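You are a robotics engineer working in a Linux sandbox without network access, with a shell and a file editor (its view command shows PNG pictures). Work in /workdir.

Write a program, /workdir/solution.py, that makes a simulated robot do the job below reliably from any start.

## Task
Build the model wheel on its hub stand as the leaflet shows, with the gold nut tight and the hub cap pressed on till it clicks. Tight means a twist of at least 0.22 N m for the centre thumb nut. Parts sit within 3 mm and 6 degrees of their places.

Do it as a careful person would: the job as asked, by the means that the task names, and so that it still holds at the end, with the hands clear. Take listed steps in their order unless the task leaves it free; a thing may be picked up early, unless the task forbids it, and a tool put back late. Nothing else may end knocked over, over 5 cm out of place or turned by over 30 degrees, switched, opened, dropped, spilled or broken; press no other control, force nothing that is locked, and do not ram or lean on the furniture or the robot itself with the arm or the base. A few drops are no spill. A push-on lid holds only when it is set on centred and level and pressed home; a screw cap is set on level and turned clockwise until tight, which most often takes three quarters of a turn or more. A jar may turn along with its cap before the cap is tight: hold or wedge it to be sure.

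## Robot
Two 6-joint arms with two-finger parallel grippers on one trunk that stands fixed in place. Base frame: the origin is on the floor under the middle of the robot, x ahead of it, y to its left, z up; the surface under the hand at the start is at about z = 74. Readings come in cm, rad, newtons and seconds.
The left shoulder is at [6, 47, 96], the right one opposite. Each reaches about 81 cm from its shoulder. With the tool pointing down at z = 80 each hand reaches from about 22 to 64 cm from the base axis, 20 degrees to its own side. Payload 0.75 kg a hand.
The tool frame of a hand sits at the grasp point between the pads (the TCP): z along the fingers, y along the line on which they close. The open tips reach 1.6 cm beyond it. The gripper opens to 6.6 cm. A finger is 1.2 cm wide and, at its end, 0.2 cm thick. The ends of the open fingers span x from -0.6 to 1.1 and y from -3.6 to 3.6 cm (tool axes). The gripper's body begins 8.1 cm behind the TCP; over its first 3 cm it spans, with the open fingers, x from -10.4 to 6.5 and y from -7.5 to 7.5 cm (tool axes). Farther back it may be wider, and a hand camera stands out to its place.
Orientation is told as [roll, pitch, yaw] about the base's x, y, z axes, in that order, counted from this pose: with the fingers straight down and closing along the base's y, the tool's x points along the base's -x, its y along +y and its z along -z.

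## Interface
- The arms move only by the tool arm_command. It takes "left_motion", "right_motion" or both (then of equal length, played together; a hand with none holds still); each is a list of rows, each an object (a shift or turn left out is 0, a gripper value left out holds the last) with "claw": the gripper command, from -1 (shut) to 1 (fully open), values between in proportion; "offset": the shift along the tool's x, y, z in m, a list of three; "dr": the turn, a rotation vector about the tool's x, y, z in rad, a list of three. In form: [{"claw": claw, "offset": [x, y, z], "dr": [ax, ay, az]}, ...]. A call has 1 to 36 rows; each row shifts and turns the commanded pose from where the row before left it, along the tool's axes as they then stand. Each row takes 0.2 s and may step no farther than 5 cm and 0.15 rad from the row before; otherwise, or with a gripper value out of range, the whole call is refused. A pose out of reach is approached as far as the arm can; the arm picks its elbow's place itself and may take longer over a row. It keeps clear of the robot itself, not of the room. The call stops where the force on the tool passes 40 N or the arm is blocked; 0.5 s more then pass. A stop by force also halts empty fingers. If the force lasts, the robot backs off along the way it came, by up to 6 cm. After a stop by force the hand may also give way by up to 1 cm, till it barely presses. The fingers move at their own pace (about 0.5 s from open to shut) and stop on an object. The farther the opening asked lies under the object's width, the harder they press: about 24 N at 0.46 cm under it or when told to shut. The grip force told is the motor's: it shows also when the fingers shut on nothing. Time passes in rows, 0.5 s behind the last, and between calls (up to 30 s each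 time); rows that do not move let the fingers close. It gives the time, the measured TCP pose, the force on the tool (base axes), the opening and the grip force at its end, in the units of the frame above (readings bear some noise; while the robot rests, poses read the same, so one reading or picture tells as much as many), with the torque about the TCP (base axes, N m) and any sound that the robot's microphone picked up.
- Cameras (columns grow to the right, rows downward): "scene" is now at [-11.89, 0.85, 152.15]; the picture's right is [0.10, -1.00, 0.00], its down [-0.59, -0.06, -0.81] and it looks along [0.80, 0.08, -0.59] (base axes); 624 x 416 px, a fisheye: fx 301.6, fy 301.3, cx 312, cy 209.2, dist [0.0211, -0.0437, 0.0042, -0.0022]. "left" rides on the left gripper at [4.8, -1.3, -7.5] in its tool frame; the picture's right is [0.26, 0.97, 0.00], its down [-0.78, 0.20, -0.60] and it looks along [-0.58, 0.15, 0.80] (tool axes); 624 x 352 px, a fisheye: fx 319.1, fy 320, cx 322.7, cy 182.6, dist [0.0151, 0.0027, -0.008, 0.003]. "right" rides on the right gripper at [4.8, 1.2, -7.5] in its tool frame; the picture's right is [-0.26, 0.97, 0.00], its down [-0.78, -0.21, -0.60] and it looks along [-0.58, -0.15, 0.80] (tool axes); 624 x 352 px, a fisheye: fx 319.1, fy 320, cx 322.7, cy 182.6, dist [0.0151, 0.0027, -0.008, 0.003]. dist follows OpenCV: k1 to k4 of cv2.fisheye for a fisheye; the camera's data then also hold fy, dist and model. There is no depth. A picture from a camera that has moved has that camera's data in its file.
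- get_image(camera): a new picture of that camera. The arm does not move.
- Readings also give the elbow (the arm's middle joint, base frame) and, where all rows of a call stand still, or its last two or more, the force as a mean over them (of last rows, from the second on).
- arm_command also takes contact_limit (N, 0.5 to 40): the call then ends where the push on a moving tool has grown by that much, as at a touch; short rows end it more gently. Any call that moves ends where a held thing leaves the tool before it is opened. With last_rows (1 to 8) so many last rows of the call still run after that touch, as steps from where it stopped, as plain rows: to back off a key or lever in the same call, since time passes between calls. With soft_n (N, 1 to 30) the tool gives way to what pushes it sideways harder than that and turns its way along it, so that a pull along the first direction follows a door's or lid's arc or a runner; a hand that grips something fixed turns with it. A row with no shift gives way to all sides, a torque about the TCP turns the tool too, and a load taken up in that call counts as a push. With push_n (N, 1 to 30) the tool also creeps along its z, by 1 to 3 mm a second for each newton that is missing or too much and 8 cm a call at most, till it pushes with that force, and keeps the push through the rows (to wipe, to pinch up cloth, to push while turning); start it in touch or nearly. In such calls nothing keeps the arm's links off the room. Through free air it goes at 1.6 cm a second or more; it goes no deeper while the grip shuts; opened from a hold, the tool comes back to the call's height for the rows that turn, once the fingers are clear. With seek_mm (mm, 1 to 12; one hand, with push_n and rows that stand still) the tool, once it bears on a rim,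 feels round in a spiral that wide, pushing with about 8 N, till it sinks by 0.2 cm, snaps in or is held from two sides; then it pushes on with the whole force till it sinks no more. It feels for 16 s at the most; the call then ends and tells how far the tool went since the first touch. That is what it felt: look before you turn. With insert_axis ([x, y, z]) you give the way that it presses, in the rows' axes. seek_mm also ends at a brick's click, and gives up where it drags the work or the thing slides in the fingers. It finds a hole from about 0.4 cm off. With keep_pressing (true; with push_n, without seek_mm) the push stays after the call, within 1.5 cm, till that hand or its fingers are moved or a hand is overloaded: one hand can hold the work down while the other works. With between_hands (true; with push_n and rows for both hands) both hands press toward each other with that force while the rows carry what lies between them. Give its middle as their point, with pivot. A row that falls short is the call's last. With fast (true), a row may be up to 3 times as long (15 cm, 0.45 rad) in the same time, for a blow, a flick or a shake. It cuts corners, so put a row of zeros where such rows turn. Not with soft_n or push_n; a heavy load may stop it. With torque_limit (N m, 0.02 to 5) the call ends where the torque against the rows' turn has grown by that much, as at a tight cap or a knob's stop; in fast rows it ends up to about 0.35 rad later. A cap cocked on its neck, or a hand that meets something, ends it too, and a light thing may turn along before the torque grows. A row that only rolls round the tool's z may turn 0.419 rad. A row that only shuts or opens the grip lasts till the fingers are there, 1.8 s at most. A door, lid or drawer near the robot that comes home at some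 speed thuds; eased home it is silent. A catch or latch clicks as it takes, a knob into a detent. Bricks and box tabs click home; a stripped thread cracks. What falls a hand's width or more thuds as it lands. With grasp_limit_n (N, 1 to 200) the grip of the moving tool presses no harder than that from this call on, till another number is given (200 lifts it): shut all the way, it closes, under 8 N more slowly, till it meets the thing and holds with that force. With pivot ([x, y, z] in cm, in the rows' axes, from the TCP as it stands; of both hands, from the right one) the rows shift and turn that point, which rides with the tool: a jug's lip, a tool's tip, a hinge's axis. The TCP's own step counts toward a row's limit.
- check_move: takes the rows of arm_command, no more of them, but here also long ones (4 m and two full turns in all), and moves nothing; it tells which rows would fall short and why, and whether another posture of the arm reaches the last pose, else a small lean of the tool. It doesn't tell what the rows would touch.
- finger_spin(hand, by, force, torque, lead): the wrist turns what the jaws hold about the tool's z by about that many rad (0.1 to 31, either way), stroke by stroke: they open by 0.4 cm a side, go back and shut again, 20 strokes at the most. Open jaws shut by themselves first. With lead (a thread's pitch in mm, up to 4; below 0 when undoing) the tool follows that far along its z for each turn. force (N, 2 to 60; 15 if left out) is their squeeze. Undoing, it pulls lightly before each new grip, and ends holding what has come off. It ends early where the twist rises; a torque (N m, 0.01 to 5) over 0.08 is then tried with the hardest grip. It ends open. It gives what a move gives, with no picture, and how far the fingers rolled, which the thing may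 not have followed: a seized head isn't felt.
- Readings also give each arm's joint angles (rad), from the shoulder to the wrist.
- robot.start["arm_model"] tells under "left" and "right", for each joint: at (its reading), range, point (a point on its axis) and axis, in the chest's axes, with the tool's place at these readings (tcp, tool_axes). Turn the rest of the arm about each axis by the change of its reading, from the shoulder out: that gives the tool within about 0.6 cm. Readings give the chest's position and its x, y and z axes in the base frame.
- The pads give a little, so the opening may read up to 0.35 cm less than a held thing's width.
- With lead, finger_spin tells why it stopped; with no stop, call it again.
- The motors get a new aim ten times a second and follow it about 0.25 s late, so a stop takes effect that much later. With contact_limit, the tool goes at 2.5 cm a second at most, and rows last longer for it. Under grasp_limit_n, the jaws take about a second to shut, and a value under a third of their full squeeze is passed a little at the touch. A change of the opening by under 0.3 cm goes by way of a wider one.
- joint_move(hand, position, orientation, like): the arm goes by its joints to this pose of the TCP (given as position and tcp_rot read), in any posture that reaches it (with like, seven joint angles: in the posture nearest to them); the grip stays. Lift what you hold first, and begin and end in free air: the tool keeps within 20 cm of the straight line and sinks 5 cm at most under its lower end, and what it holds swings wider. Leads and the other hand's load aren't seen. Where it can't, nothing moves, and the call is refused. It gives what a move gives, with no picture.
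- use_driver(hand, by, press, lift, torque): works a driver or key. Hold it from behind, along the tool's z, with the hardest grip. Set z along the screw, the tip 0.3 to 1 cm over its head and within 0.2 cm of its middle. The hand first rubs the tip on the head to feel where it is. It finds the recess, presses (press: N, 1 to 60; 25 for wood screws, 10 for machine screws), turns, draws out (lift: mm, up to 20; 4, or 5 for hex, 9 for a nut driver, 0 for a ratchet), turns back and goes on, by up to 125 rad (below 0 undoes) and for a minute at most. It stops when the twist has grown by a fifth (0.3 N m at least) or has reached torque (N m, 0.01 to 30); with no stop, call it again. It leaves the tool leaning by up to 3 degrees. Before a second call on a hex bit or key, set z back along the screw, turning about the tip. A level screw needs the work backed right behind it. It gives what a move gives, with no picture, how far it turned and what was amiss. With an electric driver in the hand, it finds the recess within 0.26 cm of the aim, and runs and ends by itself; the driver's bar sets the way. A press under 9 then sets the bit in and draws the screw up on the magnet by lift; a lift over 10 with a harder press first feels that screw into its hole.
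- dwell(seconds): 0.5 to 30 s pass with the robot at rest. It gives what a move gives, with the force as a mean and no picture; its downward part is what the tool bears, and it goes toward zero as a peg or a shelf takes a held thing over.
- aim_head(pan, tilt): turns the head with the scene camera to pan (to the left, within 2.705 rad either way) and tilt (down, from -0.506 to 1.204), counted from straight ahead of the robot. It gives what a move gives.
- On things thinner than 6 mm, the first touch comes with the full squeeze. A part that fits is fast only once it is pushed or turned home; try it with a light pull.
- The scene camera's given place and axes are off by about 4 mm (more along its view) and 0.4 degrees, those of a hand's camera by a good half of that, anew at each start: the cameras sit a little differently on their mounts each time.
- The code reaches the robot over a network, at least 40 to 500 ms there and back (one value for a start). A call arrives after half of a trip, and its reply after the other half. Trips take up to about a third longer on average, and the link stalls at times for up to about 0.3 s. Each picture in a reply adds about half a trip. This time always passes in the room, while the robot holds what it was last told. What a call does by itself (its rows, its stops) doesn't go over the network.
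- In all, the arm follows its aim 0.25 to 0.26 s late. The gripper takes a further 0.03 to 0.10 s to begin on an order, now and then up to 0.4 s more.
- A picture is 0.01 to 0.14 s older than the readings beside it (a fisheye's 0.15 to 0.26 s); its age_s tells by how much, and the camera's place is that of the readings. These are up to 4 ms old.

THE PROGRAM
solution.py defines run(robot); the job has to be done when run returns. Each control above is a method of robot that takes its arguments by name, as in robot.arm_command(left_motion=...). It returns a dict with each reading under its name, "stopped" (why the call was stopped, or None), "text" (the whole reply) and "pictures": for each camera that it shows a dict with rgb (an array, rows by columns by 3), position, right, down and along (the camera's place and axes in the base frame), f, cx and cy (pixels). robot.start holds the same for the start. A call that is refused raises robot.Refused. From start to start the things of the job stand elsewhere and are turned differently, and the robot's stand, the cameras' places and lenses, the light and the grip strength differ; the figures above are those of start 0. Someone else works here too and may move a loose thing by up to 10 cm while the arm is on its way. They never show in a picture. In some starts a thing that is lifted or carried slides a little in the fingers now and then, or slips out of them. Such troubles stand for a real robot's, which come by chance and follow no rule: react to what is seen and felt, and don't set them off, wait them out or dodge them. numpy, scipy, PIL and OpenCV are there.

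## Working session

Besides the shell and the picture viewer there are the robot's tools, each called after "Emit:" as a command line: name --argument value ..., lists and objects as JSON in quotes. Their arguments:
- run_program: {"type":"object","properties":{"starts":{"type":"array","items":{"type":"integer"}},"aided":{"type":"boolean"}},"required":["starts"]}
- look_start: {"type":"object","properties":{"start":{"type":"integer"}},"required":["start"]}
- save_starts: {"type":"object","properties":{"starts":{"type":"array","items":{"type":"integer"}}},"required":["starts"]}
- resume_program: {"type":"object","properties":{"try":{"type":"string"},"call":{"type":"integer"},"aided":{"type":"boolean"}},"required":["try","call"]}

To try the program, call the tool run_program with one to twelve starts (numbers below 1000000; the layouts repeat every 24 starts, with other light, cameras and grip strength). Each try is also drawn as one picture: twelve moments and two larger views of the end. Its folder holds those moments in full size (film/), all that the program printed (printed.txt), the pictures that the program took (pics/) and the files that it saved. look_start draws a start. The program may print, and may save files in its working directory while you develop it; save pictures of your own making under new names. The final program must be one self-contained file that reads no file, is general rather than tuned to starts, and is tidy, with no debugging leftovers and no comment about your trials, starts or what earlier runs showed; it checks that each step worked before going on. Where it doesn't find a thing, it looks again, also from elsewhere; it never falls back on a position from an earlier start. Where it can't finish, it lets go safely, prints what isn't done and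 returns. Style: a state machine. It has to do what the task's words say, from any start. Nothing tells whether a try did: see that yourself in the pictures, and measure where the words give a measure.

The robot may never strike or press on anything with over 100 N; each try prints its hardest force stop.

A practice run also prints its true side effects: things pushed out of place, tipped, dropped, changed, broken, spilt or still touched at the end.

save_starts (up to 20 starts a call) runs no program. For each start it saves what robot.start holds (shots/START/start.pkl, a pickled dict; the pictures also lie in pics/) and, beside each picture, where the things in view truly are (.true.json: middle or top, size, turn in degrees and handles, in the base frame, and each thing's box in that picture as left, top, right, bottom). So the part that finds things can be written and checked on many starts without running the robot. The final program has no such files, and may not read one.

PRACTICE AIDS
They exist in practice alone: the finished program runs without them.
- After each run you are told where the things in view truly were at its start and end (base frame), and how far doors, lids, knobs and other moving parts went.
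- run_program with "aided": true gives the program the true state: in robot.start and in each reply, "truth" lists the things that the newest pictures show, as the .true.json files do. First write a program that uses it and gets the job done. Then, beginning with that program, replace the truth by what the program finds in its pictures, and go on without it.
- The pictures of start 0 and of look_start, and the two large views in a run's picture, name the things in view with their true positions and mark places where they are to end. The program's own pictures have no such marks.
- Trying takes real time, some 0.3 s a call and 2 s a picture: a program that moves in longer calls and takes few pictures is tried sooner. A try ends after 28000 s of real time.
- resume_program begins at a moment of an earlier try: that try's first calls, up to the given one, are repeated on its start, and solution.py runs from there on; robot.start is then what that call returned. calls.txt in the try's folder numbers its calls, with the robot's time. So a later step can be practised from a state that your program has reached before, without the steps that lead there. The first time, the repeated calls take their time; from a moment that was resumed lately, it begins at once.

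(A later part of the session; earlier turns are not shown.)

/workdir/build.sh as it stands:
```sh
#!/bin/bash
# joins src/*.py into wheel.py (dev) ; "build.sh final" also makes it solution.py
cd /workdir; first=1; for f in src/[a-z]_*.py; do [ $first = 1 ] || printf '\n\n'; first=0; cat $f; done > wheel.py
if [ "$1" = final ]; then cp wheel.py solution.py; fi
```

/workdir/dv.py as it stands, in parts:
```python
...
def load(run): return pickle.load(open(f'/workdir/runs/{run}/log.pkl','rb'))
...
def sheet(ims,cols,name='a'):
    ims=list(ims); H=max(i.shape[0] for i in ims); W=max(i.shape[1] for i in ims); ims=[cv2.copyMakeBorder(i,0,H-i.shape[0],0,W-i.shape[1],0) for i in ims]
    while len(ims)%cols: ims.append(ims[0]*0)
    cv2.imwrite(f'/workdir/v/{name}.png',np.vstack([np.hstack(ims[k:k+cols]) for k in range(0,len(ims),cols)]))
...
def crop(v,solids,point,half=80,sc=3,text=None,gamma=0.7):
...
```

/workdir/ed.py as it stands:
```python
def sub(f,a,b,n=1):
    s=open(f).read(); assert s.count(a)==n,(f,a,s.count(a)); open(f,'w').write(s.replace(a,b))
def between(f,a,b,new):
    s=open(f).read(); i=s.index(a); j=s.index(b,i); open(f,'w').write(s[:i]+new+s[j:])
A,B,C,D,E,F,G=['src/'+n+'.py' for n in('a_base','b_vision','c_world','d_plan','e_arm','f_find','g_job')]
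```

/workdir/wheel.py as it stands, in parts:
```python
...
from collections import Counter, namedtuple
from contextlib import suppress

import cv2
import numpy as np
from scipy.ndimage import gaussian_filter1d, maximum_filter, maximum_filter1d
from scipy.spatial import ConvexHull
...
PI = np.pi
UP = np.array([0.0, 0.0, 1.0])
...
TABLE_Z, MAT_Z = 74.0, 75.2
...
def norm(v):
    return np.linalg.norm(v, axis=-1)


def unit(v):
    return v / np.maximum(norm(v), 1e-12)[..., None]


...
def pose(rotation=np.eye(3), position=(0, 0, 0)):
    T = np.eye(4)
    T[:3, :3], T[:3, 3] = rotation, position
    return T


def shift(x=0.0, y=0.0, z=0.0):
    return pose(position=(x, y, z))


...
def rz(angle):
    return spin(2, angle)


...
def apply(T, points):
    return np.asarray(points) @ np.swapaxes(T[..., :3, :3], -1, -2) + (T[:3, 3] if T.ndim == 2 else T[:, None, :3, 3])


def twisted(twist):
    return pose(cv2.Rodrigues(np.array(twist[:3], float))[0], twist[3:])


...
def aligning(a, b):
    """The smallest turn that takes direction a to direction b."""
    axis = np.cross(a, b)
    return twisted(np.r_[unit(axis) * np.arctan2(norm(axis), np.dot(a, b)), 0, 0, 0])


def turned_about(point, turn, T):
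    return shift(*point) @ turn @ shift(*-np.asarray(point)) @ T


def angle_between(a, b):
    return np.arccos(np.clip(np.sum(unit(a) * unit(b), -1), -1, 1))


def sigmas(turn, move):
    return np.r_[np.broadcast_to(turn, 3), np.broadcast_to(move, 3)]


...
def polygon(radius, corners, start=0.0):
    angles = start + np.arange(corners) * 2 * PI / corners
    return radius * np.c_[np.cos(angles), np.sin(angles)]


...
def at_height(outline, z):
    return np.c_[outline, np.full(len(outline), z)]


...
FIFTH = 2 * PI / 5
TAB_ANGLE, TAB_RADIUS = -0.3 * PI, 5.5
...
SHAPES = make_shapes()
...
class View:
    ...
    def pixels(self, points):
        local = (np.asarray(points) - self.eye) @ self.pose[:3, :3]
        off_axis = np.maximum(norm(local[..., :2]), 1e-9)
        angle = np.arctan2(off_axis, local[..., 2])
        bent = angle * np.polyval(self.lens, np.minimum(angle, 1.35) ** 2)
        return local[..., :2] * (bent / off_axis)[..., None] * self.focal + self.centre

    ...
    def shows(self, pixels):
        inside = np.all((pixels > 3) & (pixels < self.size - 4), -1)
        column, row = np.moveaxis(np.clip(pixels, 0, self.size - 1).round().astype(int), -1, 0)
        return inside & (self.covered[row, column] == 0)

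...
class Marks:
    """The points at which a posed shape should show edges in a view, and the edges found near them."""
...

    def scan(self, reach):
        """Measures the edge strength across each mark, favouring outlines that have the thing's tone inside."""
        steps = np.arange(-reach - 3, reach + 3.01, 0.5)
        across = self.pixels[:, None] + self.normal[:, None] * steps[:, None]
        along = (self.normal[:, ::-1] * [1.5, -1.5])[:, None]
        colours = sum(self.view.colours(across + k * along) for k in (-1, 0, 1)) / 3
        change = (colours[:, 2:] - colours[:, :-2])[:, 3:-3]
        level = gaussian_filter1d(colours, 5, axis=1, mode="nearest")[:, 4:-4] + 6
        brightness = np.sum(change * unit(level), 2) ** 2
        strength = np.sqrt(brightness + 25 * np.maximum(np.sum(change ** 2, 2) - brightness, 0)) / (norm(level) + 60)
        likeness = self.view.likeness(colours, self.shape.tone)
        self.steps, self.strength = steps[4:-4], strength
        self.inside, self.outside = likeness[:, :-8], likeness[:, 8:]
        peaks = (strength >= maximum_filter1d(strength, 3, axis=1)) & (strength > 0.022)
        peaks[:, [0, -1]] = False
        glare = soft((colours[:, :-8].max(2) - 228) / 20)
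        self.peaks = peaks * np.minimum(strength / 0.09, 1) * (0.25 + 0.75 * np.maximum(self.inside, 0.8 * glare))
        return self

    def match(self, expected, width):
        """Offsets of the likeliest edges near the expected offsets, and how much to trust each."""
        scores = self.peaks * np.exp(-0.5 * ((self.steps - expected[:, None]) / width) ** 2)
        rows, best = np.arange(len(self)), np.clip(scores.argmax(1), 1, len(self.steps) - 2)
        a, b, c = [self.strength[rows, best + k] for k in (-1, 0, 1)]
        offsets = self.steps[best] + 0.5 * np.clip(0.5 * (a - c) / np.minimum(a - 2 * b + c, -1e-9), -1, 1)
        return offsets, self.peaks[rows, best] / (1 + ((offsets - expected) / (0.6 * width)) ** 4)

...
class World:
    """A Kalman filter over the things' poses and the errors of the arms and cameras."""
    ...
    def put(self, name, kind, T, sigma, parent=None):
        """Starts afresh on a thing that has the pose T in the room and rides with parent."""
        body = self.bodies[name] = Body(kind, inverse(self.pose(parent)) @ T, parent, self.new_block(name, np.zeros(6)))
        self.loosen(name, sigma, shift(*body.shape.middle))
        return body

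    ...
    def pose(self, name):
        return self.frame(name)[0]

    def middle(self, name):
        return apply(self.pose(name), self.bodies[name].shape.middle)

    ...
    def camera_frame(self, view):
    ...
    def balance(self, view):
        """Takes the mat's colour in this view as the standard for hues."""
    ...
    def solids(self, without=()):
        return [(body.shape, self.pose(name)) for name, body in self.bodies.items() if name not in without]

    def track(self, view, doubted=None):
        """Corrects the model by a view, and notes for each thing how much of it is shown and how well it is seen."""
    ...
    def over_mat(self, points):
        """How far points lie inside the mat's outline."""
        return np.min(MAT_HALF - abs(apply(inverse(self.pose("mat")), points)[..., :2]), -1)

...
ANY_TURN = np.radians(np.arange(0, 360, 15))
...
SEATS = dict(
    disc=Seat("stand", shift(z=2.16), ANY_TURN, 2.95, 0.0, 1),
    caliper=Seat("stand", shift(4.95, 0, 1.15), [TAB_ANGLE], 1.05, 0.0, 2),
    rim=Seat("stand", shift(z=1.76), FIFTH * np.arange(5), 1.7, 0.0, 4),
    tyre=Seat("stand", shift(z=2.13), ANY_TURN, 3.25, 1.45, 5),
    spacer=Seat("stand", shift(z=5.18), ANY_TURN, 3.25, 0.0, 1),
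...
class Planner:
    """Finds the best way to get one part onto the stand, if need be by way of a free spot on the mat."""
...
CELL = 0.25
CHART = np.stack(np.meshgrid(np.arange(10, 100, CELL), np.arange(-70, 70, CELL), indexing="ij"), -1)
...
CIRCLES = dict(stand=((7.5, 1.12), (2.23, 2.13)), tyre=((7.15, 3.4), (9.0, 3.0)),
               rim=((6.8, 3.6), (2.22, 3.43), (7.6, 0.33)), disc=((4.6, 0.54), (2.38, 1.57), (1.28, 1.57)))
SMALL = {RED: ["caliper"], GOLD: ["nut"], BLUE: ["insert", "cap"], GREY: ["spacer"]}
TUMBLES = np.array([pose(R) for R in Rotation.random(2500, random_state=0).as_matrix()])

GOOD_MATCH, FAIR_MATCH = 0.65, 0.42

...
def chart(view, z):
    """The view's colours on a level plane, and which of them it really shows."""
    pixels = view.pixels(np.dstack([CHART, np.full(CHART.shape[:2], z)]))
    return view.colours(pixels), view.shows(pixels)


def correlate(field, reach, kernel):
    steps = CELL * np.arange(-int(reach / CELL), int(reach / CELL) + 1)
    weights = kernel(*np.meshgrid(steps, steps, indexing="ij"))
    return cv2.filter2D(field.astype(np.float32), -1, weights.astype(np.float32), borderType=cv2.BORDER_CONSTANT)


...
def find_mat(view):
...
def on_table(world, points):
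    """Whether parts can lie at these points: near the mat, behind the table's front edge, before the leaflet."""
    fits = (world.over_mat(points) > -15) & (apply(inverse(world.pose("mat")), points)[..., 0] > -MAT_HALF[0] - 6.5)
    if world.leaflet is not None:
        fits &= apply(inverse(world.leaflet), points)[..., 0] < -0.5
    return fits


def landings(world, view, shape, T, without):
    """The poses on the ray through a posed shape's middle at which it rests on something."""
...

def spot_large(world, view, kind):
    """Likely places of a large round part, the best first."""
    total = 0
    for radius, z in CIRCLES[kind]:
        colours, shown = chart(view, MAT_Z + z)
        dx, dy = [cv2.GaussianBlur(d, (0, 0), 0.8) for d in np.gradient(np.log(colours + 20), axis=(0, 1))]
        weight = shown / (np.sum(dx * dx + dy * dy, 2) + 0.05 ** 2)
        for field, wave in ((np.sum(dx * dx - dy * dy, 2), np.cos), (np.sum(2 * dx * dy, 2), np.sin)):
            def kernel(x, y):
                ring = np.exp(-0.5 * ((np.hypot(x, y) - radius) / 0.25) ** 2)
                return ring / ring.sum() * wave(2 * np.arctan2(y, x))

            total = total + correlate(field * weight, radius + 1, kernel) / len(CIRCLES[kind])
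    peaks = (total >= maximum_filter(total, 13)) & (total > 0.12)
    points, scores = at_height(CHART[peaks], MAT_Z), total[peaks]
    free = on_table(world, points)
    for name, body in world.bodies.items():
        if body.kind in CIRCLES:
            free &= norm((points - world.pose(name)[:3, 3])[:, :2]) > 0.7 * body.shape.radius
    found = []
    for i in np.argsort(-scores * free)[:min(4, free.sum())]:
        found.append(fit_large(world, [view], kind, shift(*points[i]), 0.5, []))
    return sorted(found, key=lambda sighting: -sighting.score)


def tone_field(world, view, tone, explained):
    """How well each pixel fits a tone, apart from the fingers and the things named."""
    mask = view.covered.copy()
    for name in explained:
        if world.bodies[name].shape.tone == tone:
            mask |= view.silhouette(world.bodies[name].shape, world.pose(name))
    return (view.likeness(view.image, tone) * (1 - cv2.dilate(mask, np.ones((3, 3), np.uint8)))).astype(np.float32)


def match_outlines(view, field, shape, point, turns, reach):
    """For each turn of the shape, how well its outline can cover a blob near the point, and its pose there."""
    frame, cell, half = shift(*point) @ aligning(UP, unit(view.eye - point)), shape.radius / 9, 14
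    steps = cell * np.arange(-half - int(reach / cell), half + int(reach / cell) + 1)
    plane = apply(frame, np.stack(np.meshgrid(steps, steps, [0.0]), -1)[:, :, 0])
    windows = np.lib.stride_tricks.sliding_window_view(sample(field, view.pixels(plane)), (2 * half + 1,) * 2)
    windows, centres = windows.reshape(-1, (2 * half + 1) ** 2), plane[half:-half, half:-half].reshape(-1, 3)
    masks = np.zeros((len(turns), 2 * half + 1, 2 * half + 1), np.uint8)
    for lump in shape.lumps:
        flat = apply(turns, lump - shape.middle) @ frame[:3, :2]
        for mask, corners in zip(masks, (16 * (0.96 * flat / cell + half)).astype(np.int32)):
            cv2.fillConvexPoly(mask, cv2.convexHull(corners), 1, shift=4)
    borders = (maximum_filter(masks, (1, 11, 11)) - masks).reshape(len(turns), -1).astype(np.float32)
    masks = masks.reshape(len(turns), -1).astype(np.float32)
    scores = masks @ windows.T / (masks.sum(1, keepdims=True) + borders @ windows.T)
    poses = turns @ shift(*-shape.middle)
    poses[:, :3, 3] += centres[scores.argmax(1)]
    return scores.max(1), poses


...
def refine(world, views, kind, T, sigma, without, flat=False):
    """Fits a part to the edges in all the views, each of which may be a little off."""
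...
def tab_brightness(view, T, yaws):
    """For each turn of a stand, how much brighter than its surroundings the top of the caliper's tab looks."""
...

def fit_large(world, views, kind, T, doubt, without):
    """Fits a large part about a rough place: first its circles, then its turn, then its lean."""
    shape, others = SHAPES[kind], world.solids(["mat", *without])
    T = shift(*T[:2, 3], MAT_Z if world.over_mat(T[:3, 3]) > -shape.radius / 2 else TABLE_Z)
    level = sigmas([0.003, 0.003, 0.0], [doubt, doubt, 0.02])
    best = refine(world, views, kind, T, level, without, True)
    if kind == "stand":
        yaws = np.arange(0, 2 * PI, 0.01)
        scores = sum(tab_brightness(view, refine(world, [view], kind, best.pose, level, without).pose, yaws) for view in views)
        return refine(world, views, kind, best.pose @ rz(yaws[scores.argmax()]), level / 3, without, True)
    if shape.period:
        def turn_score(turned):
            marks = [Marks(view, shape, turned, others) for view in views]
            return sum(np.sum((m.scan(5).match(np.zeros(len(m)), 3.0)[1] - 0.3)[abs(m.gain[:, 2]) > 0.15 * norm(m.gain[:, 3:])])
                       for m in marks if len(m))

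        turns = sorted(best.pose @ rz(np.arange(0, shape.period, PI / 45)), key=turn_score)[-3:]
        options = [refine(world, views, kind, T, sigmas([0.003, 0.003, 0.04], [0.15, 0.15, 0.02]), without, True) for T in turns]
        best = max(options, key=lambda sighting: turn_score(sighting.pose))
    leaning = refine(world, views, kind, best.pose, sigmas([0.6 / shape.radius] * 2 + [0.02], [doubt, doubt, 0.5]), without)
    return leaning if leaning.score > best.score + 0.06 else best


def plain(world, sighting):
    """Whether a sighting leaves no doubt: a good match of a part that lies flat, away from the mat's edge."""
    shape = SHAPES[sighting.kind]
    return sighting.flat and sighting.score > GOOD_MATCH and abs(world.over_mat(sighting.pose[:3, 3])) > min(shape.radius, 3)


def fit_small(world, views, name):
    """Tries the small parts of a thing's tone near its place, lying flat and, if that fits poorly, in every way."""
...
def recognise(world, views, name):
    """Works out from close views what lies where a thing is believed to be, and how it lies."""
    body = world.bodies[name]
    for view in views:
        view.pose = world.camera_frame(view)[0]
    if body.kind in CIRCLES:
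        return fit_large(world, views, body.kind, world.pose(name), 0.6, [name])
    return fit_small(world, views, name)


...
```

View /workdir/runs/016_start91/film.png

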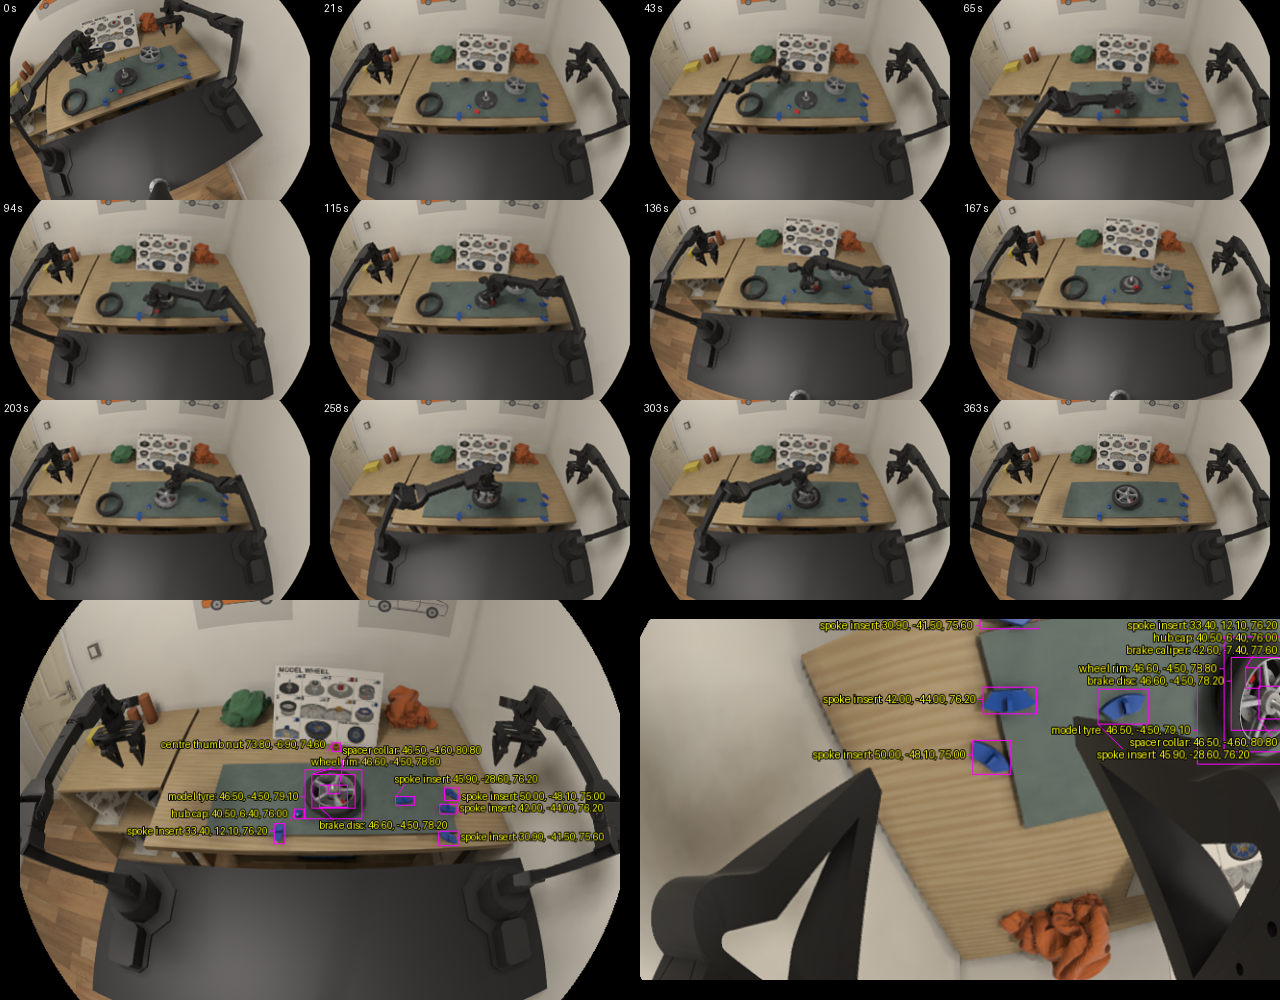

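```bash
cd /workdir; grep -H "left the tool\|has left the fingers" runs/*/dev.txt | grep '!!' | cut -c1-170; cat dv.py devlog.py; cat replay2.py
```

```text
runs/010_start0/dev.txt:311 575 !! screw: the left arm stopped: stopped in row 16 (left hand): the held thing left the tool; the commanded pose is now the measured one
runs/010_start11/dev.txt:200 340 !! screw: the left arm stopped: stopped in row 5 (left hand): the held thing left the tool; the commanded pose is now the measured one
runs/010_start6/dev.txt:175 320 !! carry: the right arm stopped: stopped in row 8 (right hand): the held thing left the tool; the commanded pose is now the measured one
runs/010_start6/dev.txt:671 1128 !! screw: the left arm stopped: stopped in row 2 (left hand): the held thing left the tool; the commanded pose is now the measured one
runs/010_start9/dev.txt:144 277 !! carry: the left arm stopped: stopped in row 12 (left hand): the held thing left the tool; the commanded pose is now the measured one
runs/012_start38/dev.txt:536 947 !! release: the left arm stopped: stopped in row 6 (left hand): the held thing left the tool; the commanded pose is now the measured one
runs/012_start40/dev.txt:631 1017 !! release: the left arm stopped: stopped in row 5 (left hand): the held thing left the tool; the commanded pose is now the measured one
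runs/012_start45/dev.txt:664 1086 !! release: the right arm stopped: stopped in row 6 (right hand): the held thing left the tool; the commanded pose is now the measured o
runs/014_start56/dev.txt:135 260 !! carry: the right arm stopped: stopped in row 8 (right hand): the held thing left the tool; the commanded pose is now the measured one
runs/014_start57/dev.txt:206 340 !! release: the right arm stopped: stopped in row 3 (right hand): the held thing left the tool; the commanded pose is now the measured on
runs/015_start67/dev.txt:47 93 !! carry: the right arm stopped: stopped in row 8 (right hand): the held thing left the tool; the commanded pose is now the measured one
import os
os.environ.setdefault('OPENBLAS_NUM_THREADS','1')
import pickle, time, sys
from wheel import *
np.set_printoptions(precision=2,suppress=True,linewidth=200)
KIND={'brake disc':'disc','brake caliper':'caliper','wheel rim':'rim','model tyre':'tyre','spacer collar':'spacer','spoke insert':'insert','centre thumb nut':'nut','hub cap':'cap','hub stand':'stand','wheel board':'mat'}
def load(run): return pickle.load(open(f'/workdir/runs/{run}/log.pkl','rb'))
def truth_poses(truth):
    out={};k=0
    for t in truth:
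        if t['name'] not in KIND: continue
        kind=name=KIND[t['name']]
        if kind=='insert': name=f'insert{k}'; k+=1
        out[name]=(kind,shift(*t['centre'])@rz(np.radians(t['yaw']+(90 if kind=='mat' else 0)))@shift(z=-t['size'][2]/2),t['tilt'])
    return out
def overlay(view,solids,sc=2,flip=True,text=None):
    im=cv2.resize(view.image[:,:,::-1].astype(np.uint8),None,fx=sc,fy=sc,interpolation=cv2.INTER_CUBIC)
    c,_=cv2.findContours(cv2.resize(view.covered,None,fx=sc,fy=sc),cv2.RETR_LIST,cv2.CHAIN_APPROX_NONE); cv2.drawContours(im,c,-1,(255,0,255),1)
    for k,(sh,T) in enumerate(solids):
        m=Marks(view,sh,T,[s for j,s in enumerate(solids) if j!=k])
        if not len(m): continue
        for p,s in zip((m.pixels+.5)*sc-.5,m.scan(3).support()): cv2.circle(im,(int(p[0]*16),int(p[1]*16)),12,(0,255,255) if s>0.4 else (0,0,255),-1,shift=4)
    if flip and view.camera!='scene': im=im[::-1,::-1].copy()
    if text: cv2.putText(im,text,(5,18),0,0.6,(0,255,255),2)
    return im
def sheet(ims,cols,name='a'):
    ims=list(ims); H=max(i.shape[0] for i in ims); W=max(i.shape[1] for i in ims); ims=[cv2.copyMakeBorder(i,0,H-i.shape[0],0,W-i.shape[1],0) for i in ims]
    while len(ims)%cols: ims.append(ims[0]*0)
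    cv2.imwrite(f'/workdir/v/{name}.png',np.vstack([np.hstack(ims[k:k+cols]) for k in range(0,len(ims),cols)]))
def merged(*truths):
    out=[]
    for tr in truths:
        for t in tr:
            if 'centre' in t and not any(o['name']==t['name'] and (t['name']!='spoke insert' or norm(np.subtract(o['centre'],t['centre']))<1.2) for o in out): out.append(t)
    return out
def noted(run):
    L=load(run); out={}
    for i,c,P,white,_,tool,op,B in pickle.load(open(f'/workdir/runs/{run}/notes.pkl','rb')):
        v=View(c,L[i][2]['pictures'][c],white); v.pose=P
        if tool is not None: v.cover_fingers(tool,op)
        v.B=B; v.tool=tool; v.truth=L[i][2].get('truth'); out[i]=v
    return out
def show(run,ids,sc=1.5,cols=2,marks=True,name='a'):
    V=noted(run); sheet([overlay(V[i],[(SHAPES[k],T) for k,T,_,_ in V[i].B.values()] if marks else [],sc,text=str(i)) for i in ids],cols,name)
def crop(v,solids,point,half=80,sc=3,text=None,gamma=0.7):
    img=v.image; v.image=np.clip((img/255)**gamma*255,0,255); vv=v.image; v.image=img
    im=cv2.resize(vv[:,:,::-1].astype(np.uint8),None,fx=sc,fy=sc,interpolation=cv2.INTER_CUBIC)
    for k,(sh,T) in enumerate(solids):
        m=Marks(v,sh,T,[s for j,s in enumerate(solids) if j!=k],spacing=5)
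        if not len(m): continue
        for p,s in zip((m.pixels+.5)*sc-.5,m.scan(3).support()): cv2.circle(im,(int(p[0]*16),int(p[1]*16)),14,(0,255,0) if s>0.4 else (0,0,255),-1,shift=4)
    c=((v.pixels(point)+.5)*sc).astype(int); H=half*sc; im=cv2.copyMakeBorder(im,H,H,H,H,0); c=np.clip(c,0,v.size*sc); im=im[c[1]:c[1]+2*H,c[0]:c[0]+2*H]
    if v.camera!='scene': im=im[::-1,::-1].copy()
    if text: cv2.putText(im,text,(5,18),0,0.6,(0,255,255),2)
    return im
def plot(x,y,c=None,size=(330,330),text=''):
    im=np.full((size[1],size[0],3),255,np.uint8); x,y=np.asarray(x,float),np.asarray(y,float)
    (x0,x1),(y0,y1)=np.percentile(x,[0.3,99.7]),np.percentile(y,[0.3,99.7]); fx=lambda v:int(10+(v-x0)/(x1-x0+1e-9)*(size[0]-20)); fy=lambda v:int(size[1]-10-(v-y0)/(y1-y0+1e-9)*(size[1]-40))
    cv2.line(im,(fx(0),0),(fx(0),size[1]),(200,200,200)); cv2.line(im,(0,fy(0)),(size[0],fy(0)),(200,200,200))
    for k in range(len(x)): cv2.circle(im,(fx(x[k]),fy(y[k])),1,(0,0,0) if c is None else [(255,0,0),(0,0,255),(0,160,0),(0,160,200)][int(c[k])],-1)
    cv2.putText(im,'%s x %.3g..%.3g y %.3g..%.3g'%(text,x0,x1,y0,y1),(3,14),0,0.42,(0,0,0),1); cv2.rectangle(im,(0,0),size,(0,0,0)); return im
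import pickle, numpy as np
class Logged:
    """wraps the robot, keeps every call"""
    def __init__(s,robot):
        s.rb=robot; s.start=robot.start; s.Refused=robot.Refused; s.log=[('start',{},robot.start)]; s.truth={}; s.t=0; s.notes=[]
    def __getattr__(s,name):
        def call(**kw):
            r=getattr(s.rb,name)(**kw); s.log.append((name,kw,r)); s.t=r.get('time_s',s.t); return r
        return call
    def save(s): pickle.dump(s.log,open('log.pkl','wb')); pickle.dump(s.notes,open('notes.pkl','wb'))
# replay2.py RUN : replays a logged run with the code that made it, keeps the model before every look
import os,sys,importlib,pickle,copy,time
os.environ.setdefault('OPENBLAS_NUM_THREADS','1')
import numpy as np, cv2
cv2.setNumThreads(1)
run=sys.argv[1]; W=importlib.import_module('wheel'+run[:3])
def pack(w):
    d=copy.copy(w.copy().__dict__); d['bodies']={n:{k:v for k,v in b.__dict__.items() if k!='shape'} for n,b in w.bodies.items()}
    return copy.deepcopy(d)
class Rep:
    class Refused(Exception): pass
    def __init__(s,L): s.L=L; s.i=0; s.start=L[0][2]
    def __getattr__(s,n):
        def call(**kw):
            s.i+=1
            if s.i>=len(s.L) or s.L[s.i][0]!=n: raise SystemExit
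            return s.L[s.i][2]
        return call
L=pickle.load(open(f'runs/{run}/log.pkl','rb')); rb=Rep(L); out=[]
class J(W.Job):
    def advance(s,st): s.st=st.__name__; return super().advance(st)
    def look(s,*a):
        out.append(dict(run=run,i=rb.i+1,state=s.st,world=pack(s.world),name=s.name,args=a,hand=s.arm.hand,built=list(s.built),plan=s.plan._asdict()))
        return super().look(*a)
W.print=lambda *a:None
t=time.time()
try: J(rb).run()
except SystemExit: pass
print(run,rb.i,len(L),len(out),'%.0f s'%(time.time()-t),flush=True); os.makedirs('bench2',exist_ok=True); pickle.dump(out,open(f'bench2/{run}.pkl','wb'))
```

```bash
cd /workdir; cat > k1.py <<'E'
from dv import *
for run,c in (('010_start6',175),('010_start9',144),('014_start56',135),('015_start67',47)):
    L=load(run)
    lines=[l for l in open(f'runs/{run}/dev.txt') if l.split() and l.split()[0].isdigit() and c-6<=int(l.split()[0])<=c+14]
    print('=====',run); print(''.join(l[:170].rstrip()+'\n' for l in lines))
    h='left' if 'left_motion' in L[c][1] else 'right'
    for i in (c-1,c): r=L[i][2]; print(i,r['time_s'],np.array(r[h+'_position']),np.array(r[h+'_tcp_rot']),r[h+'_width'],r.get('heard'))
    print('rows',len(L[c][1][h+'_motion']))
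E
python k1.py
```

```text
===== 010_start6
170 310     look nut [ 71.14 -18.45  74.65] seen 0.45 shown 0.85 tilt 0/0 err [0.24 0.05 0.05] dyaw 3
174 317 pick nut w 3.39 cpu 0.3
175 320 !! carry: the right arm stopped: stopped in row 8 (right hand): the held thing left the tool; the commanded pose is now the measured one
175 320 carry nut  cpu 0.1
176 321 recover nut  cpu 0.0
179 326     new nut [ 69.54 -17.71  76.17] seen 0.00 shown 0.00 tilt 44/27 err [-0.56  0.09  0.77] dyaw -15
179 326 search nut  cpu 0.3
181 331     look nut [ 69.98 -17.78  75.89] seen 0.61 shown 0.87 tilt 29/27 err [-0.12  0.02  0.49] dyaw -15
181 331     rec nut 0.80 tilt 27
183 335     look nut [ 70.35 -17.86  75.42] seen 0.79 shown 0.93 tilt 28/27 err [ 0.25 -0.06  0.02] dyaw 12
183 335     rec nut 0.78 tilt 27
183 335 inspect nut nut [ 70.37 -17.89  75.42] seen 0.85 shown 0.93 tilt 27/27 err [ 0.27 -0.09  0.02] dyaw -2 cpu 1.2
183 335 prepare nut right cost 2.3 final 1 open 5.2 tilt 35 pitch 60 cpu 0.7
185 342     look nut [ 70.1  -17.95  75.58] seen 0.49 shown 0.83 tilt 27/27 err [-0.   -0.15  0.18] dyaw -1
189 349 pick nut w 3.28 cpu 0.3

174 317.4 [ 70.63 -19.83  75.51] [ 0.02 -0.75  0.03] 3.39 None
175 319.8 [ 64.24 -12.03  84.37] [ 0.   -0.76  0.09] 0.0 None
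rows 14
===== 010_start9
139 267     look tyre [48.92 34.28 76.93] seen 0.45 shown 0.51 tilt 0/0 err [ 0.22 -0.32  0.03]
143 274 pick tyre w 2.12 cpu 0.4
144 277 !! carry: the left arm stopped: stopped in row 12 (left hand): the held thing left the tool; the commanded pose is now the measured one
144 277 carry tyre  cpu 0.1
145 278 recover tyre  cpu 0.0
148 284     new tyre [49.93 23.22 76.9 ] seen 0.00 shown 0.00 tilt 0/0 err [ 0.23 -0.28 -0.  ]
148 284 search tyre  cpu 0.6
150 288     look tyre [49.88 23.17 76.91] seen 0.73 shown 0.89 tilt 1/0 err [ 0.18 -0.33  0.01]
150 288     rec tyre 0.73 flat
150 288 inspect tyre tyre [49.9  23.17 76.91] seen 0.72 shown 0.89 tilt 0/0 err [ 0.2  -0.33  0.01] cpu 0.5
150 288 prepare tyre left cost 0.2 final 1 open 3.8 tilt 15 pitch 15 cpu 1.9
152 293     look tyre [49.91 23.16 76.92] seen 0.52 shown 0.55 tilt 0/0 err [ 0.21 -0.34  0.02]
155 299 !! pick: the fingers met something over the tyre
155 299 pick tyre w 3.88 cpu 0.4
157 302 recover tyre  cpu 0.0

143 274.2 [48.83 26.01 78.88] [ 0.06 -0.28 -0.1 ] 2.12 None
144 277.4 [45.68  7.89 87.71] [ 0.09 -0.18 -0.99] 0.0 None
rows 18
===== 014_start56
130 250     look spacer [ 35.26 -19.78  75.64] seen 0.77 shown 164 tilt 0/0 err [-0.14 -0.28  0.04]
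134 258 pick spacer 14 w 3.46 cpu 0.3
135 260 !! carry: the right arm stopped: stopped in row 8 (right hand): the held thing left the tool; the commanded pose is now the measured one
135 260 carry spacer 14  cpu 0.1
136 262 recover spacer 14  cpu 0.0
139 266     new spacer [ 36.45 -18.5   75.64] seen 0.00 shown 0 tilt 0/0 err [ 0.15 -0.4   0.04]
139 266 search spacer 14  cpu 0.3
141 271     look spacer [ 36.18 -18.36  75.65] seen 0.77 shown 122 tilt 0/0 err [-0.12 -0.26  0.05]
141 271     rec spacer 0.83 flat
141 271 inspect spacer 15 spacer [ 36.18 -18.36  75.64] seen 0.77 shown 121 tilt 0/0 err [-0.12 -0.26  0.04] cpu 0.4
141 271 prepare spacer 15 right cost 0.4 final 1 open 5.4 skew 0.00 tilt 8 pitch 8 cpu 1.4
143 275     look spacer [ 36.18 -18.36  75.64] seen 0.71 shown 169 tilt 0/0 err [-0.12 -0.26  0.04]
147 283 pick spacer 15 w 3.46 cpu 0.4
149 287     look spacer [41.51  0.22 84.92] seen 0.72 shown 160 tilt 1/0 err [ 0.01 -0.28 -0.08] off [0.04 0.02 4.1 ] 1 w 3.46 wheel 0.62/632
149 287 carry spacer 15  cpu 0.4

134 258.0 [ 35.72 -19.18  77.38] [ 0.01 -0.14  0.29] 3.46 None
135 260.4 [ 40.14 -10.24  86.25] [-0.02 -0.13  0.61] 0.0 None
rows 13
===== 015_start67
42 84     look caliper [35.76  1.5  76.47] seen 0.71 shown 142 tilt 6/0 err [-0.34  0.    0.07] dyaw -1
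46 91 pick caliper 5 w 2.77 cpu 0.5
47 93 !! carry: the right arm stopped: stopped in row 8 (right hand): the held thing left the tool; the commanded pose is now the measured one
47 93 carry caliper 5  cpu 0.1
48 94 recover caliper 5  cpu 0.0
51 100     new caliper [37.12  1.34 76.36] seen 0.00 shown 0 tilt 0/56 err [-0.28  0.04  0.36] dyaw -89
51 100 search caliper 5  cpu 0.3
53 105     look caliper [37.12  1.35 76.36] seen 0.24 shown 102 tilt 0/56 err [-0.28  0.05  0.36] dyaw -89
53 105     rec caliper 1.03 tilt 55
55 109     look caliper [37.12  1.53 75.92] seen 0.40 shown 116 tilt 13/56 err [-0.28  0.23 -0.08] dyaw -89
55 109     rec caliper 1.05 tilt 56
55 109 inspect caliper 14 caliper [36.97  1.2  76.05] seen 0.86 shown 119 tilt 56/56 err [-0.43 -0.1   0.05] dyaw -0 cpu 2.6
55 109 prepare caliper 14 right cost 2.9 final 1 open 4.8 skew [0.35 0.  ] tilt 41 pitch 15 cpu 0.1
57 116     look caliper [37.01  1.2  76.04] seen 0.96 shown 168 tilt 56/56 err [-0.39 -0.1   0.04] dyaw -1
61 123 pick caliper 14 w 2.69 cpu 0.2

46 90.9 [36.27  1.59 78.06] [-0.13 -0.04  2.78] 2.77 None
47 93.2 [38.04 -1.48 83.14] [-0.06 -0.09  2.18] 0.0 None
rows 20
```

Emit:
save_starts --starts '[89]'

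```text
shots/89: start.pkl, pics/000_scene.true.json, pics/000_right.true.json, pics/000_left.true.json
```

```bash
cd /workdir; python - <<'E'
import cv2,numpy as np
P='runs/016_start89/pics/'
ims=[]
for n in ('185_scene','187_scene'):
    im=cv2.imread(P+n+'.png'); ims.append(cv2.resize(im[90:266,170:482] if n[2]=='5' else im[60:236,180:492],None,fx=2,fy=2,interpolation=cv2.INTER_CUBIC))
for n in ('189_left','191_left','193_left','199_right'): ims.append(cv2.imread(P+n+'.png')[::-1,::-1])
cv2.imwrite('v/a.png',np.vstack([np.hstack(ims[k:k+2]) for k in (0,2,4)]))
E
```

```text
(no output)
```

View /workdir/v/a.png

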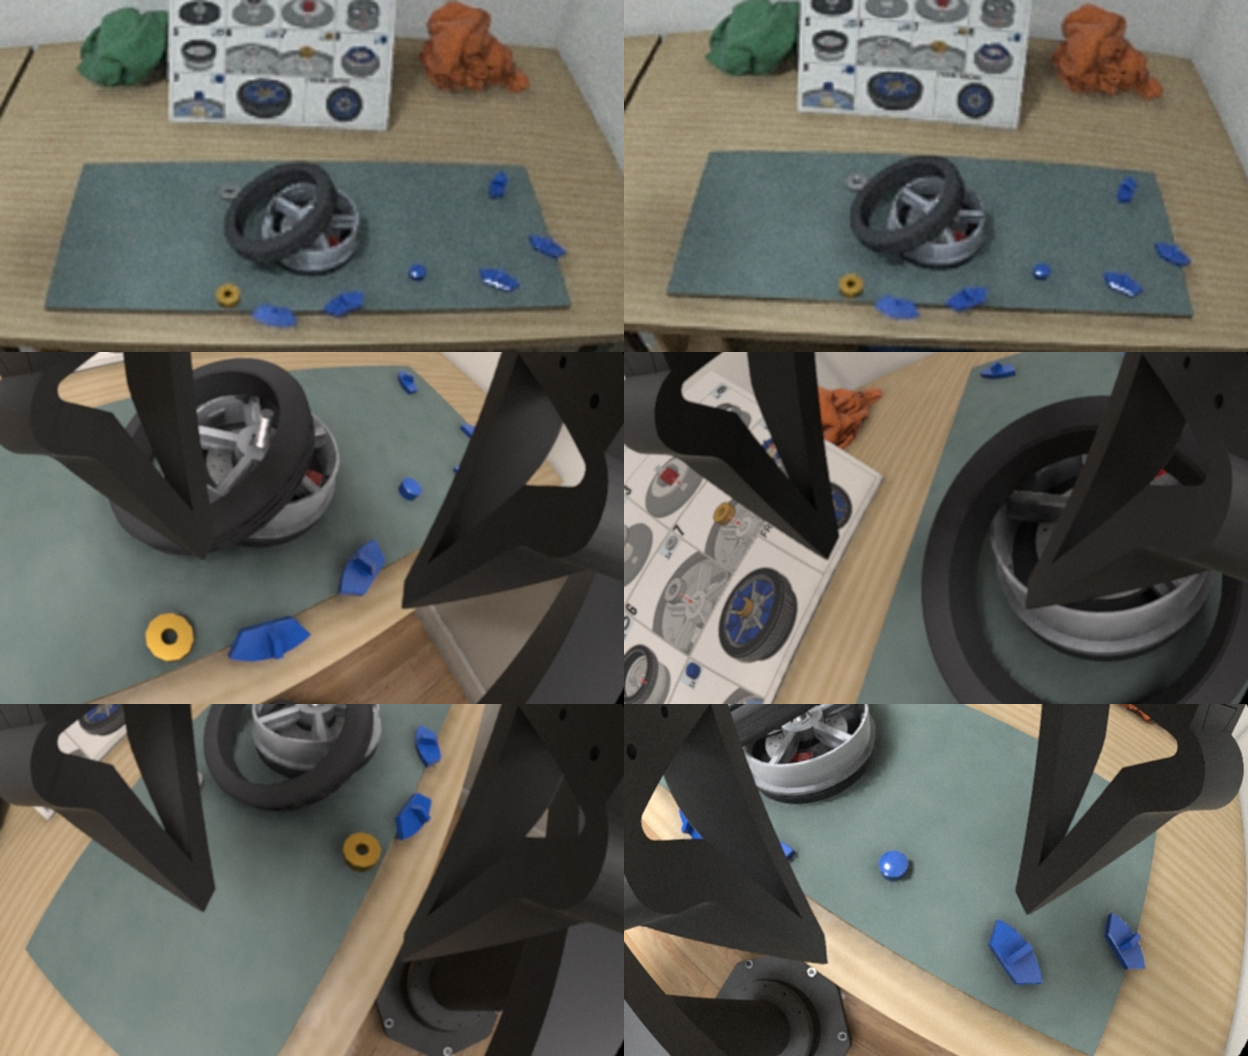

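```bash
cd /workdir; python - <<'E'
from ed import *
sub(F,'''TUMBLES = np.array([pose(R) for R in Rotation.random(2500, random_state=0).as_matrix()])
''','''TUMBLES = np.array([pose(R) for R in Rotation.random(2500, random_state=0).as_matrix()])
LEANS = np.array([twisted([x, y, 0, 0, 0, 0]) for ring in range(7) for x, y in polygon(0.16 * ring, max(6 * ring, 1))])
''')
between(F,'def spot_large(','def tone_field(','''def edge_directions(colours):
    """Edges as complex numbers that have twice their direction, and a size of up to 1."""
    dx, dy = [cv2.GaussianBlur(d, (0, 0), 0.8) for d in np.gradient(np.log(colours + 20), axis=(0, 1))]
    return np.sum((dx + 1j * dy) ** 2, 2) / (np.sum(dx * dx + dy * dy, 2) + 0.05 ** 2)


def facing_plane(view, point, steps):
    """A frame at the point whose z looks at the camera, and a grid of points across it."""
    frame = shift(*point) @ aligning(UP, unit(view.eye - point))
    return frame, apply(frame, np.stack(np.meshgrid(steps, steps, [0.0], indexing="ij"), -1)[:, :, 0])


def spot_leaning(world, views, kind, point, reach, without):
    """Likely poses of a large part that has come to rest on or against something near a point."""
    view, shape, distance = views[-1], SHAPES[kind], norm(views[-1].eye - point)
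    half = 16 * int((reach + shape.radius) / CELL / 16 + 1)
    frame, plane = facing_plane(view, point, CELL * np.arange(-half, half))

    def drawn(marks, scale=1.0):
        rays = [view.rays(pixels) @ frame[:3, :3] for pixels in (marks.pixels, marks.pixels + marks.normal)]
        at, beside = [(ray[:, 0] + 1j * ray[:, 1]) / -ray[:, 2] * scale * distance / CELL for ray in rays]
        image, cells = np.zeros(plane.shape[:2], np.complex64), np.clip(np.round([at.real, at.imag]) + half, 0, 2 * half - 1)
        np.add.at(image, tuple(cells.astype(int)), marks.trust * marks.circular() * np.exp(2j * np.angle(beside - at)))
        return image

    known = sum(abs(drawn(Marks(view, other, T, spacing=1))) for other, T in world.solids(["mat", *without]))
    field = edge_directions(view.colours(view.pixels(plane))) * view.shows(view.pixels(plane))
    spectrum = fft2(gaussian_filter(np.where(maximum_filter(known, 3) > 0, 0.3 * field, field), 1.0))
    within, options = norm(plane - point) < reach, []
    for T in shift(*point) @ LEANS @ shift(*-shape.middle):
        marks = Marks(view, shape, T, masked=False)
        for scale in 1 + np.array([-2.5, 0, 2.5]) / distance:
            image = drawn(marks, scale)
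            scores = within * fftshift(ifft2(spectrum * fft2(image).conj()).real) / max(abs(image).sum(), 30)
            turn = aligning(point - view.eye, plane.reshape(-1, 3)[scores.argmax()] - view.eye)
            options.append((scores.max(), turned_about(view.eye, turn, shift(*(point - view.eye) * (1 / scale - 1)) @ T)))
    found, tried = [], []
    for score, T in sorted(options, key=lambda option: -option[0]):
        if score > 0.1 and len(tried) < 4 and all(angle_between(T[:3, 2], other[:3, 2]) > 0.25 for other in tried):
            tried.append(T)
            T = min(landings(world, view, shape, T, without), key=lambda landing: abs(landing - T)[2, 3], default=T)
            found.append(fit_turn(world, views, refine(world, views, kind, T, sigmas(0.08, 0.6), without), without))
    return found


def spot_large(world, view, kind):
    """Likely places of a large round part, the best first: flat on the table, or else leaning on another."""
    total = 0
    for radius, z in CIRCLES[kind]:
        def kernel(x, y, wave):
            ring = np.exp(-0.5 * ((np.hypot(x, y) - radius) / 0.25) ** 2)
            return ring / ring.sum() * wave(2 * np.arctan2(y, x))

        colours, shown = chart(view, MAT_Z + z)
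        field = edge_directions(colours) * shown / len(CIRCLES[kind])
        for part, wave in ((field.real, np.cos), (field.imag, np.sin)):
            total = total + correlate(part, radius + 1, partial(kernel, wave=wave))
    peaks = (total >= maximum_filter(total, 13)) & (total > 0.12)
    points, scores = at_height(CHART[peaks], MAT_Z), total[peaks]
    free, supports = on_table(world, points), [name for name, body in world.bodies.items() if body.kind in CIRCLES]
    for name in supports:
        free &= norm((points - world.pose(name)[:3, 3])[:, :2]) > 0.7 * world.bodies[name].shape.radius
    found = [fit_flat(world, [view], kind, shift(*points[i]), 0.5, []) for i in np.argsort(-scores * free)[:min(4, free.sum())]]
    for name in supports:
        body, point = world.bodies[name], world.middle(name) + UP
        if body.parent == "mat" and body.sure and view.shows(view.pixels(point)) and all(s.score < GOOD_MATCH for s in found):
            found += spot_leaning(world, [view], kind, point, 0.8 * (body.shape.radius + SHAPES[kind].radius), [])
    return sorted(found, key=lambda sighting: -sighting.score)


''')
sub(F,'''    frame, cell, half = shift(*point) @ aligning(UP, unit(view.eye - point)), shape.radius / 9, 14
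    steps = cell * np.arange(-half - int(reach / cell), half + int(reach / cell) + 1)
    plane = apply(frame, np.stack(np.meshgrid(steps, steps, [0.0]), -1)[:, :, 0])
''','''    cell, half = shape.radius / 9, 14
    frame, plane = facing_plane(view, point, cell * np.arange(-half - int(reach / cell), half + int(reach / cell) + 1))
''')
sub(F,"flat = apply(turns, lump - shape.middle) @ frame[:3, :2]","flat = apply(turns, lump - shape.middle) @ frame[:3, [1, 0]]")
between(F,'def fit_large(','def plain(','''def fit_turn(world, views, sighting, without):
    """Finds the turn of a spoked part whose circles are known."""
    _, kind, T, flat = sighting
    shape, others = SHAPES[kind], world.solids(["mat", *without])
    if not shape.period:
        return sighting

    def turn_score(turned):
        marks = [Marks(view, shape, turned, others) for view in views]
        return sum(np.sum((m.scan(5).match(np.zeros(len(m)), 3.0)[1] - 0.3)[~m.circular()]) for m in marks if len(m))

    turns = sorted(T @ rz(np.arange(0, shape.period, PI / 45)), key=turn_score)[-3:]
    sigma = sigmas([0.003, 0.003, 0.04], [0.15, 0.15, 0.02]) if flat else sigmas(0.04, 0.2)
    return max([refine(world, views, kind, T, sigma, without, flat) for T in turns], key=lambda s: turn_score(s.pose))


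def fit_flat(world, views, kind, T, doubt, without):
    """Fits a large part that lies about flat near a rough place: first its circles, then its turn, then its lean."""
    shape = SHAPES[kind]
    T = shift(*T[:2, 3], MAT_Z if world.over_mat(T[:3, 3]) > -shape.radius / 2 else TABLE_Z)
    level = sigmas([0.003, 0.003, 0.0], [doubt, doubt, 0.02])
    best = refine(world, views, kind, T, level, without, True)
    if kind == "stand":
        yaws = np.arange(0, 2 * PI, 0.01)
        scores = sum(tab_brightness(view, refine(world, [view], kind, best.pose, level, without).pose, yaws) for view in views)
        return refine(world, views, kind, best.pose @ rz(yaws[scores.argmax()]), level / 3, without, True)
    best = fit_turn(world, views, best, without)
    leaning = refine(world, views, kind, best.pose, sigmas([0.6 / shape.radius] * 2 + [0.02], [doubt, doubt, 0.5]), without)
    return leaning if leaning.score > best.score + 0.06 else best


def fit_large(world, views, name):
    """Tries a large part near its place, lying flat and, if that fits poorly, as it is believed to lie and at any lean."""
    kind, T, without = world.bodies[name].kind, world.pose(name), [name]
    found = [fit_flat(world, views, kind, T, 0.6, without)]
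    if kind != "stand" and found[0].score < GOOD_MATCH:
        found.append(fit_turn(world, views, refine(world, views, kind, T, sigmas(0.06, 0.6), without), without))
        found += spot_leaning(world, views, kind, world.middle(name), 4.0, without)
    return max(found, key=lambda sighting: sighting.score + 0.06 * sighting.flat)


''')
sub(F,'''    body = world.bodies[name]
    for view in views:
        view.pose = world.camera_frame(view)[0]
    if body.kind in CIRCLES:
        return fit_large(world, views, body.kind, world.pose(name), 0.6, [name])
    return fit_small(world, views, name)
''','''    for view in views:
        view.pose = world.camera_frame(view)[0]
    return (fit_large if world.bodies[name].kind in CIRCLES else fit_small)(world, views, name)
''')
sub(B,'''    def scan(self, reach):''','''    def circular(self):
        """Which marks lie on edges that run round the shape's z."""
        return abs(self.gain[:, 2]) < 0.15 * norm(self.gain[:, 3:])

    def scan(self, reach):''')
sub(A,'''from contextlib import suppress
''','''from contextlib import suppress
from functools import partial
''')
sub(A,'''from scipy.ndimage import gaussian_filter1d,''','''from scipy.fft import fft2, fftshift, ifft2
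from scipy.ndimage import gaussian_filter, gaussian_filter1d,''')
E
./build.sh
cat > k2.py <<'E'
from dv import *
import json
st=pickle.load(open('shots/89/start.pkl','rb')); w=World(st)
def pic(n):
    d=json.load(open(f'runs/016_start89/pics/{n}.json')); d['rgb']=cv2.imread(f'runs/016_start89/pics/{n}.png')[:,:,::-1]; return w.view(n.split('_')[1],d)
v=pic('185_scene'); w.put('mat','mat',find_mat(v),sigmas([0.001,0.001,0.03],[1,1,0.02])).sure=True; w.track(v); w.balance(v)
S=shift(46.5,-4.5,MAT_Z)@rz(-PI/2); w.put('stand','stand',S,sigmas([0.003,0.003,0.02],[.3,.3,.02]),'mat').sure=True
for k,t in(('disc',0),('caliper',TAB_ANGLE),('rim',-FIFTH)): w.put(k,k,S@rz(t)@SEATS[k].place,sigmas(0.005,0.03),'stand').sure=True
v=pic('185_scene'); w.track(v); ims=[]
def rep(s): return '%.2f %s tilt %.0f %s'%(s.score,apply(s.pose,SHAPES[s.kind].middle),np.degrees(angle_between(s.pose[:3,2],UP)),'flat' if s.flat else '')
for n in('185_scene','187_scene'):
    v=pic(n); w.track(v); t=time.time(); f=spot_large(w,v,'tyre'); print(n,'%.1f s'%(time.time()-t),[rep(s) for s in f])
    ims.append(crop(v,[(SHAPES['tyre'],f[0].pose)],w.middle('stand'),60,4))
w.put('tyre','tyre',f[0].pose,sigmas(0.05,0.5),'mat'); vs=[]
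for n in('189_left','191_left','193_left'):
    v=pic(n); w.track(v); vs.append(v); t=time.time(); s=recognise(w,vs[-2:],'tyre'); print(n,'%.1f s'%(time.time()-t),rep(s),w.middle('tyre'),w.bodies['tyre'].seen)
    ims.append(crop(v,[(SHAPES['tyre'],s.pose)],w.middle('tyre'),240,1))
w.put('tyre','tyre',s.pose,sigmas(0.04,0.2),'mat').sure=True
P=Planner(w,'tyre',ANY_TURN); p=P.best(); print(p.cost,p.hand,p.final,p.opening,(w.pose('tyre')@p.grasp)[:3])
sheet(ims,3)
E
python k2.py
```

```text
185_scene 0.8 s ['0.69 [47.38  0.28 80.83] tilt 28 ', '0.30 [51.19 -1.09 76.49] tilt 11 ', '0.23 [78.25  1.   75.7 ] tilt 0 flat', '0.22 [44.91 -1.08 81.74] tilt 36 ', '0.19 [77.5   5.25 75.7 ] tilt 0 flat', '0.09 [ 76.  -15.   75.7] tilt 0 flat', '-0.01 [60.92 -8.07 81.64] tilt 48 ', '-0.01 [64.69  0.98 79.76] tilt 29 ']
187_scene 0.8 s ['0.54 [47.09 -0.08 80.99] tilt 25 ', '0.44 [45.36 -0.46 81.98] tilt 22 ', '0.26 [52.   -0.75 76.9 ] tilt 0 flat', '0.20 [78.   0.5 75.7] tilt 0 flat', '0.19 [77.25  5.   75.7 ] tilt 0 flat', '0.11 [ 76.25 -15.75  75.7 ] tilt 0 flat', '0.01 [59.49 -7.37 82.53] tilt 49 ', '-0.03 [64.78 -0.96 79.75] tilt 29 ']
189_left 0.7 s 0.55 [47.5   0.42 80.55] tilt 29  [47.48  0.43 80.57] 0.5725573050230507
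191_left 1.0 s 0.56 [47.66  0.3  80.62] tilt 27  [47.54  0.39 80.6 ] 0.5986835300972141
193_left 0.9 s 0.59 [47.55  0.59 80.75] tilt 28  [47.58  0.54 80.63] 0.5805739576991232
0.26073145691257926 left True 3.8499999999999996 [[-0.04  0.99 -0.11 39.66]
 [ 0.94  0.   -0.34  0.88]
 [-0.34 -0.12 -0.93 83.56]]
```

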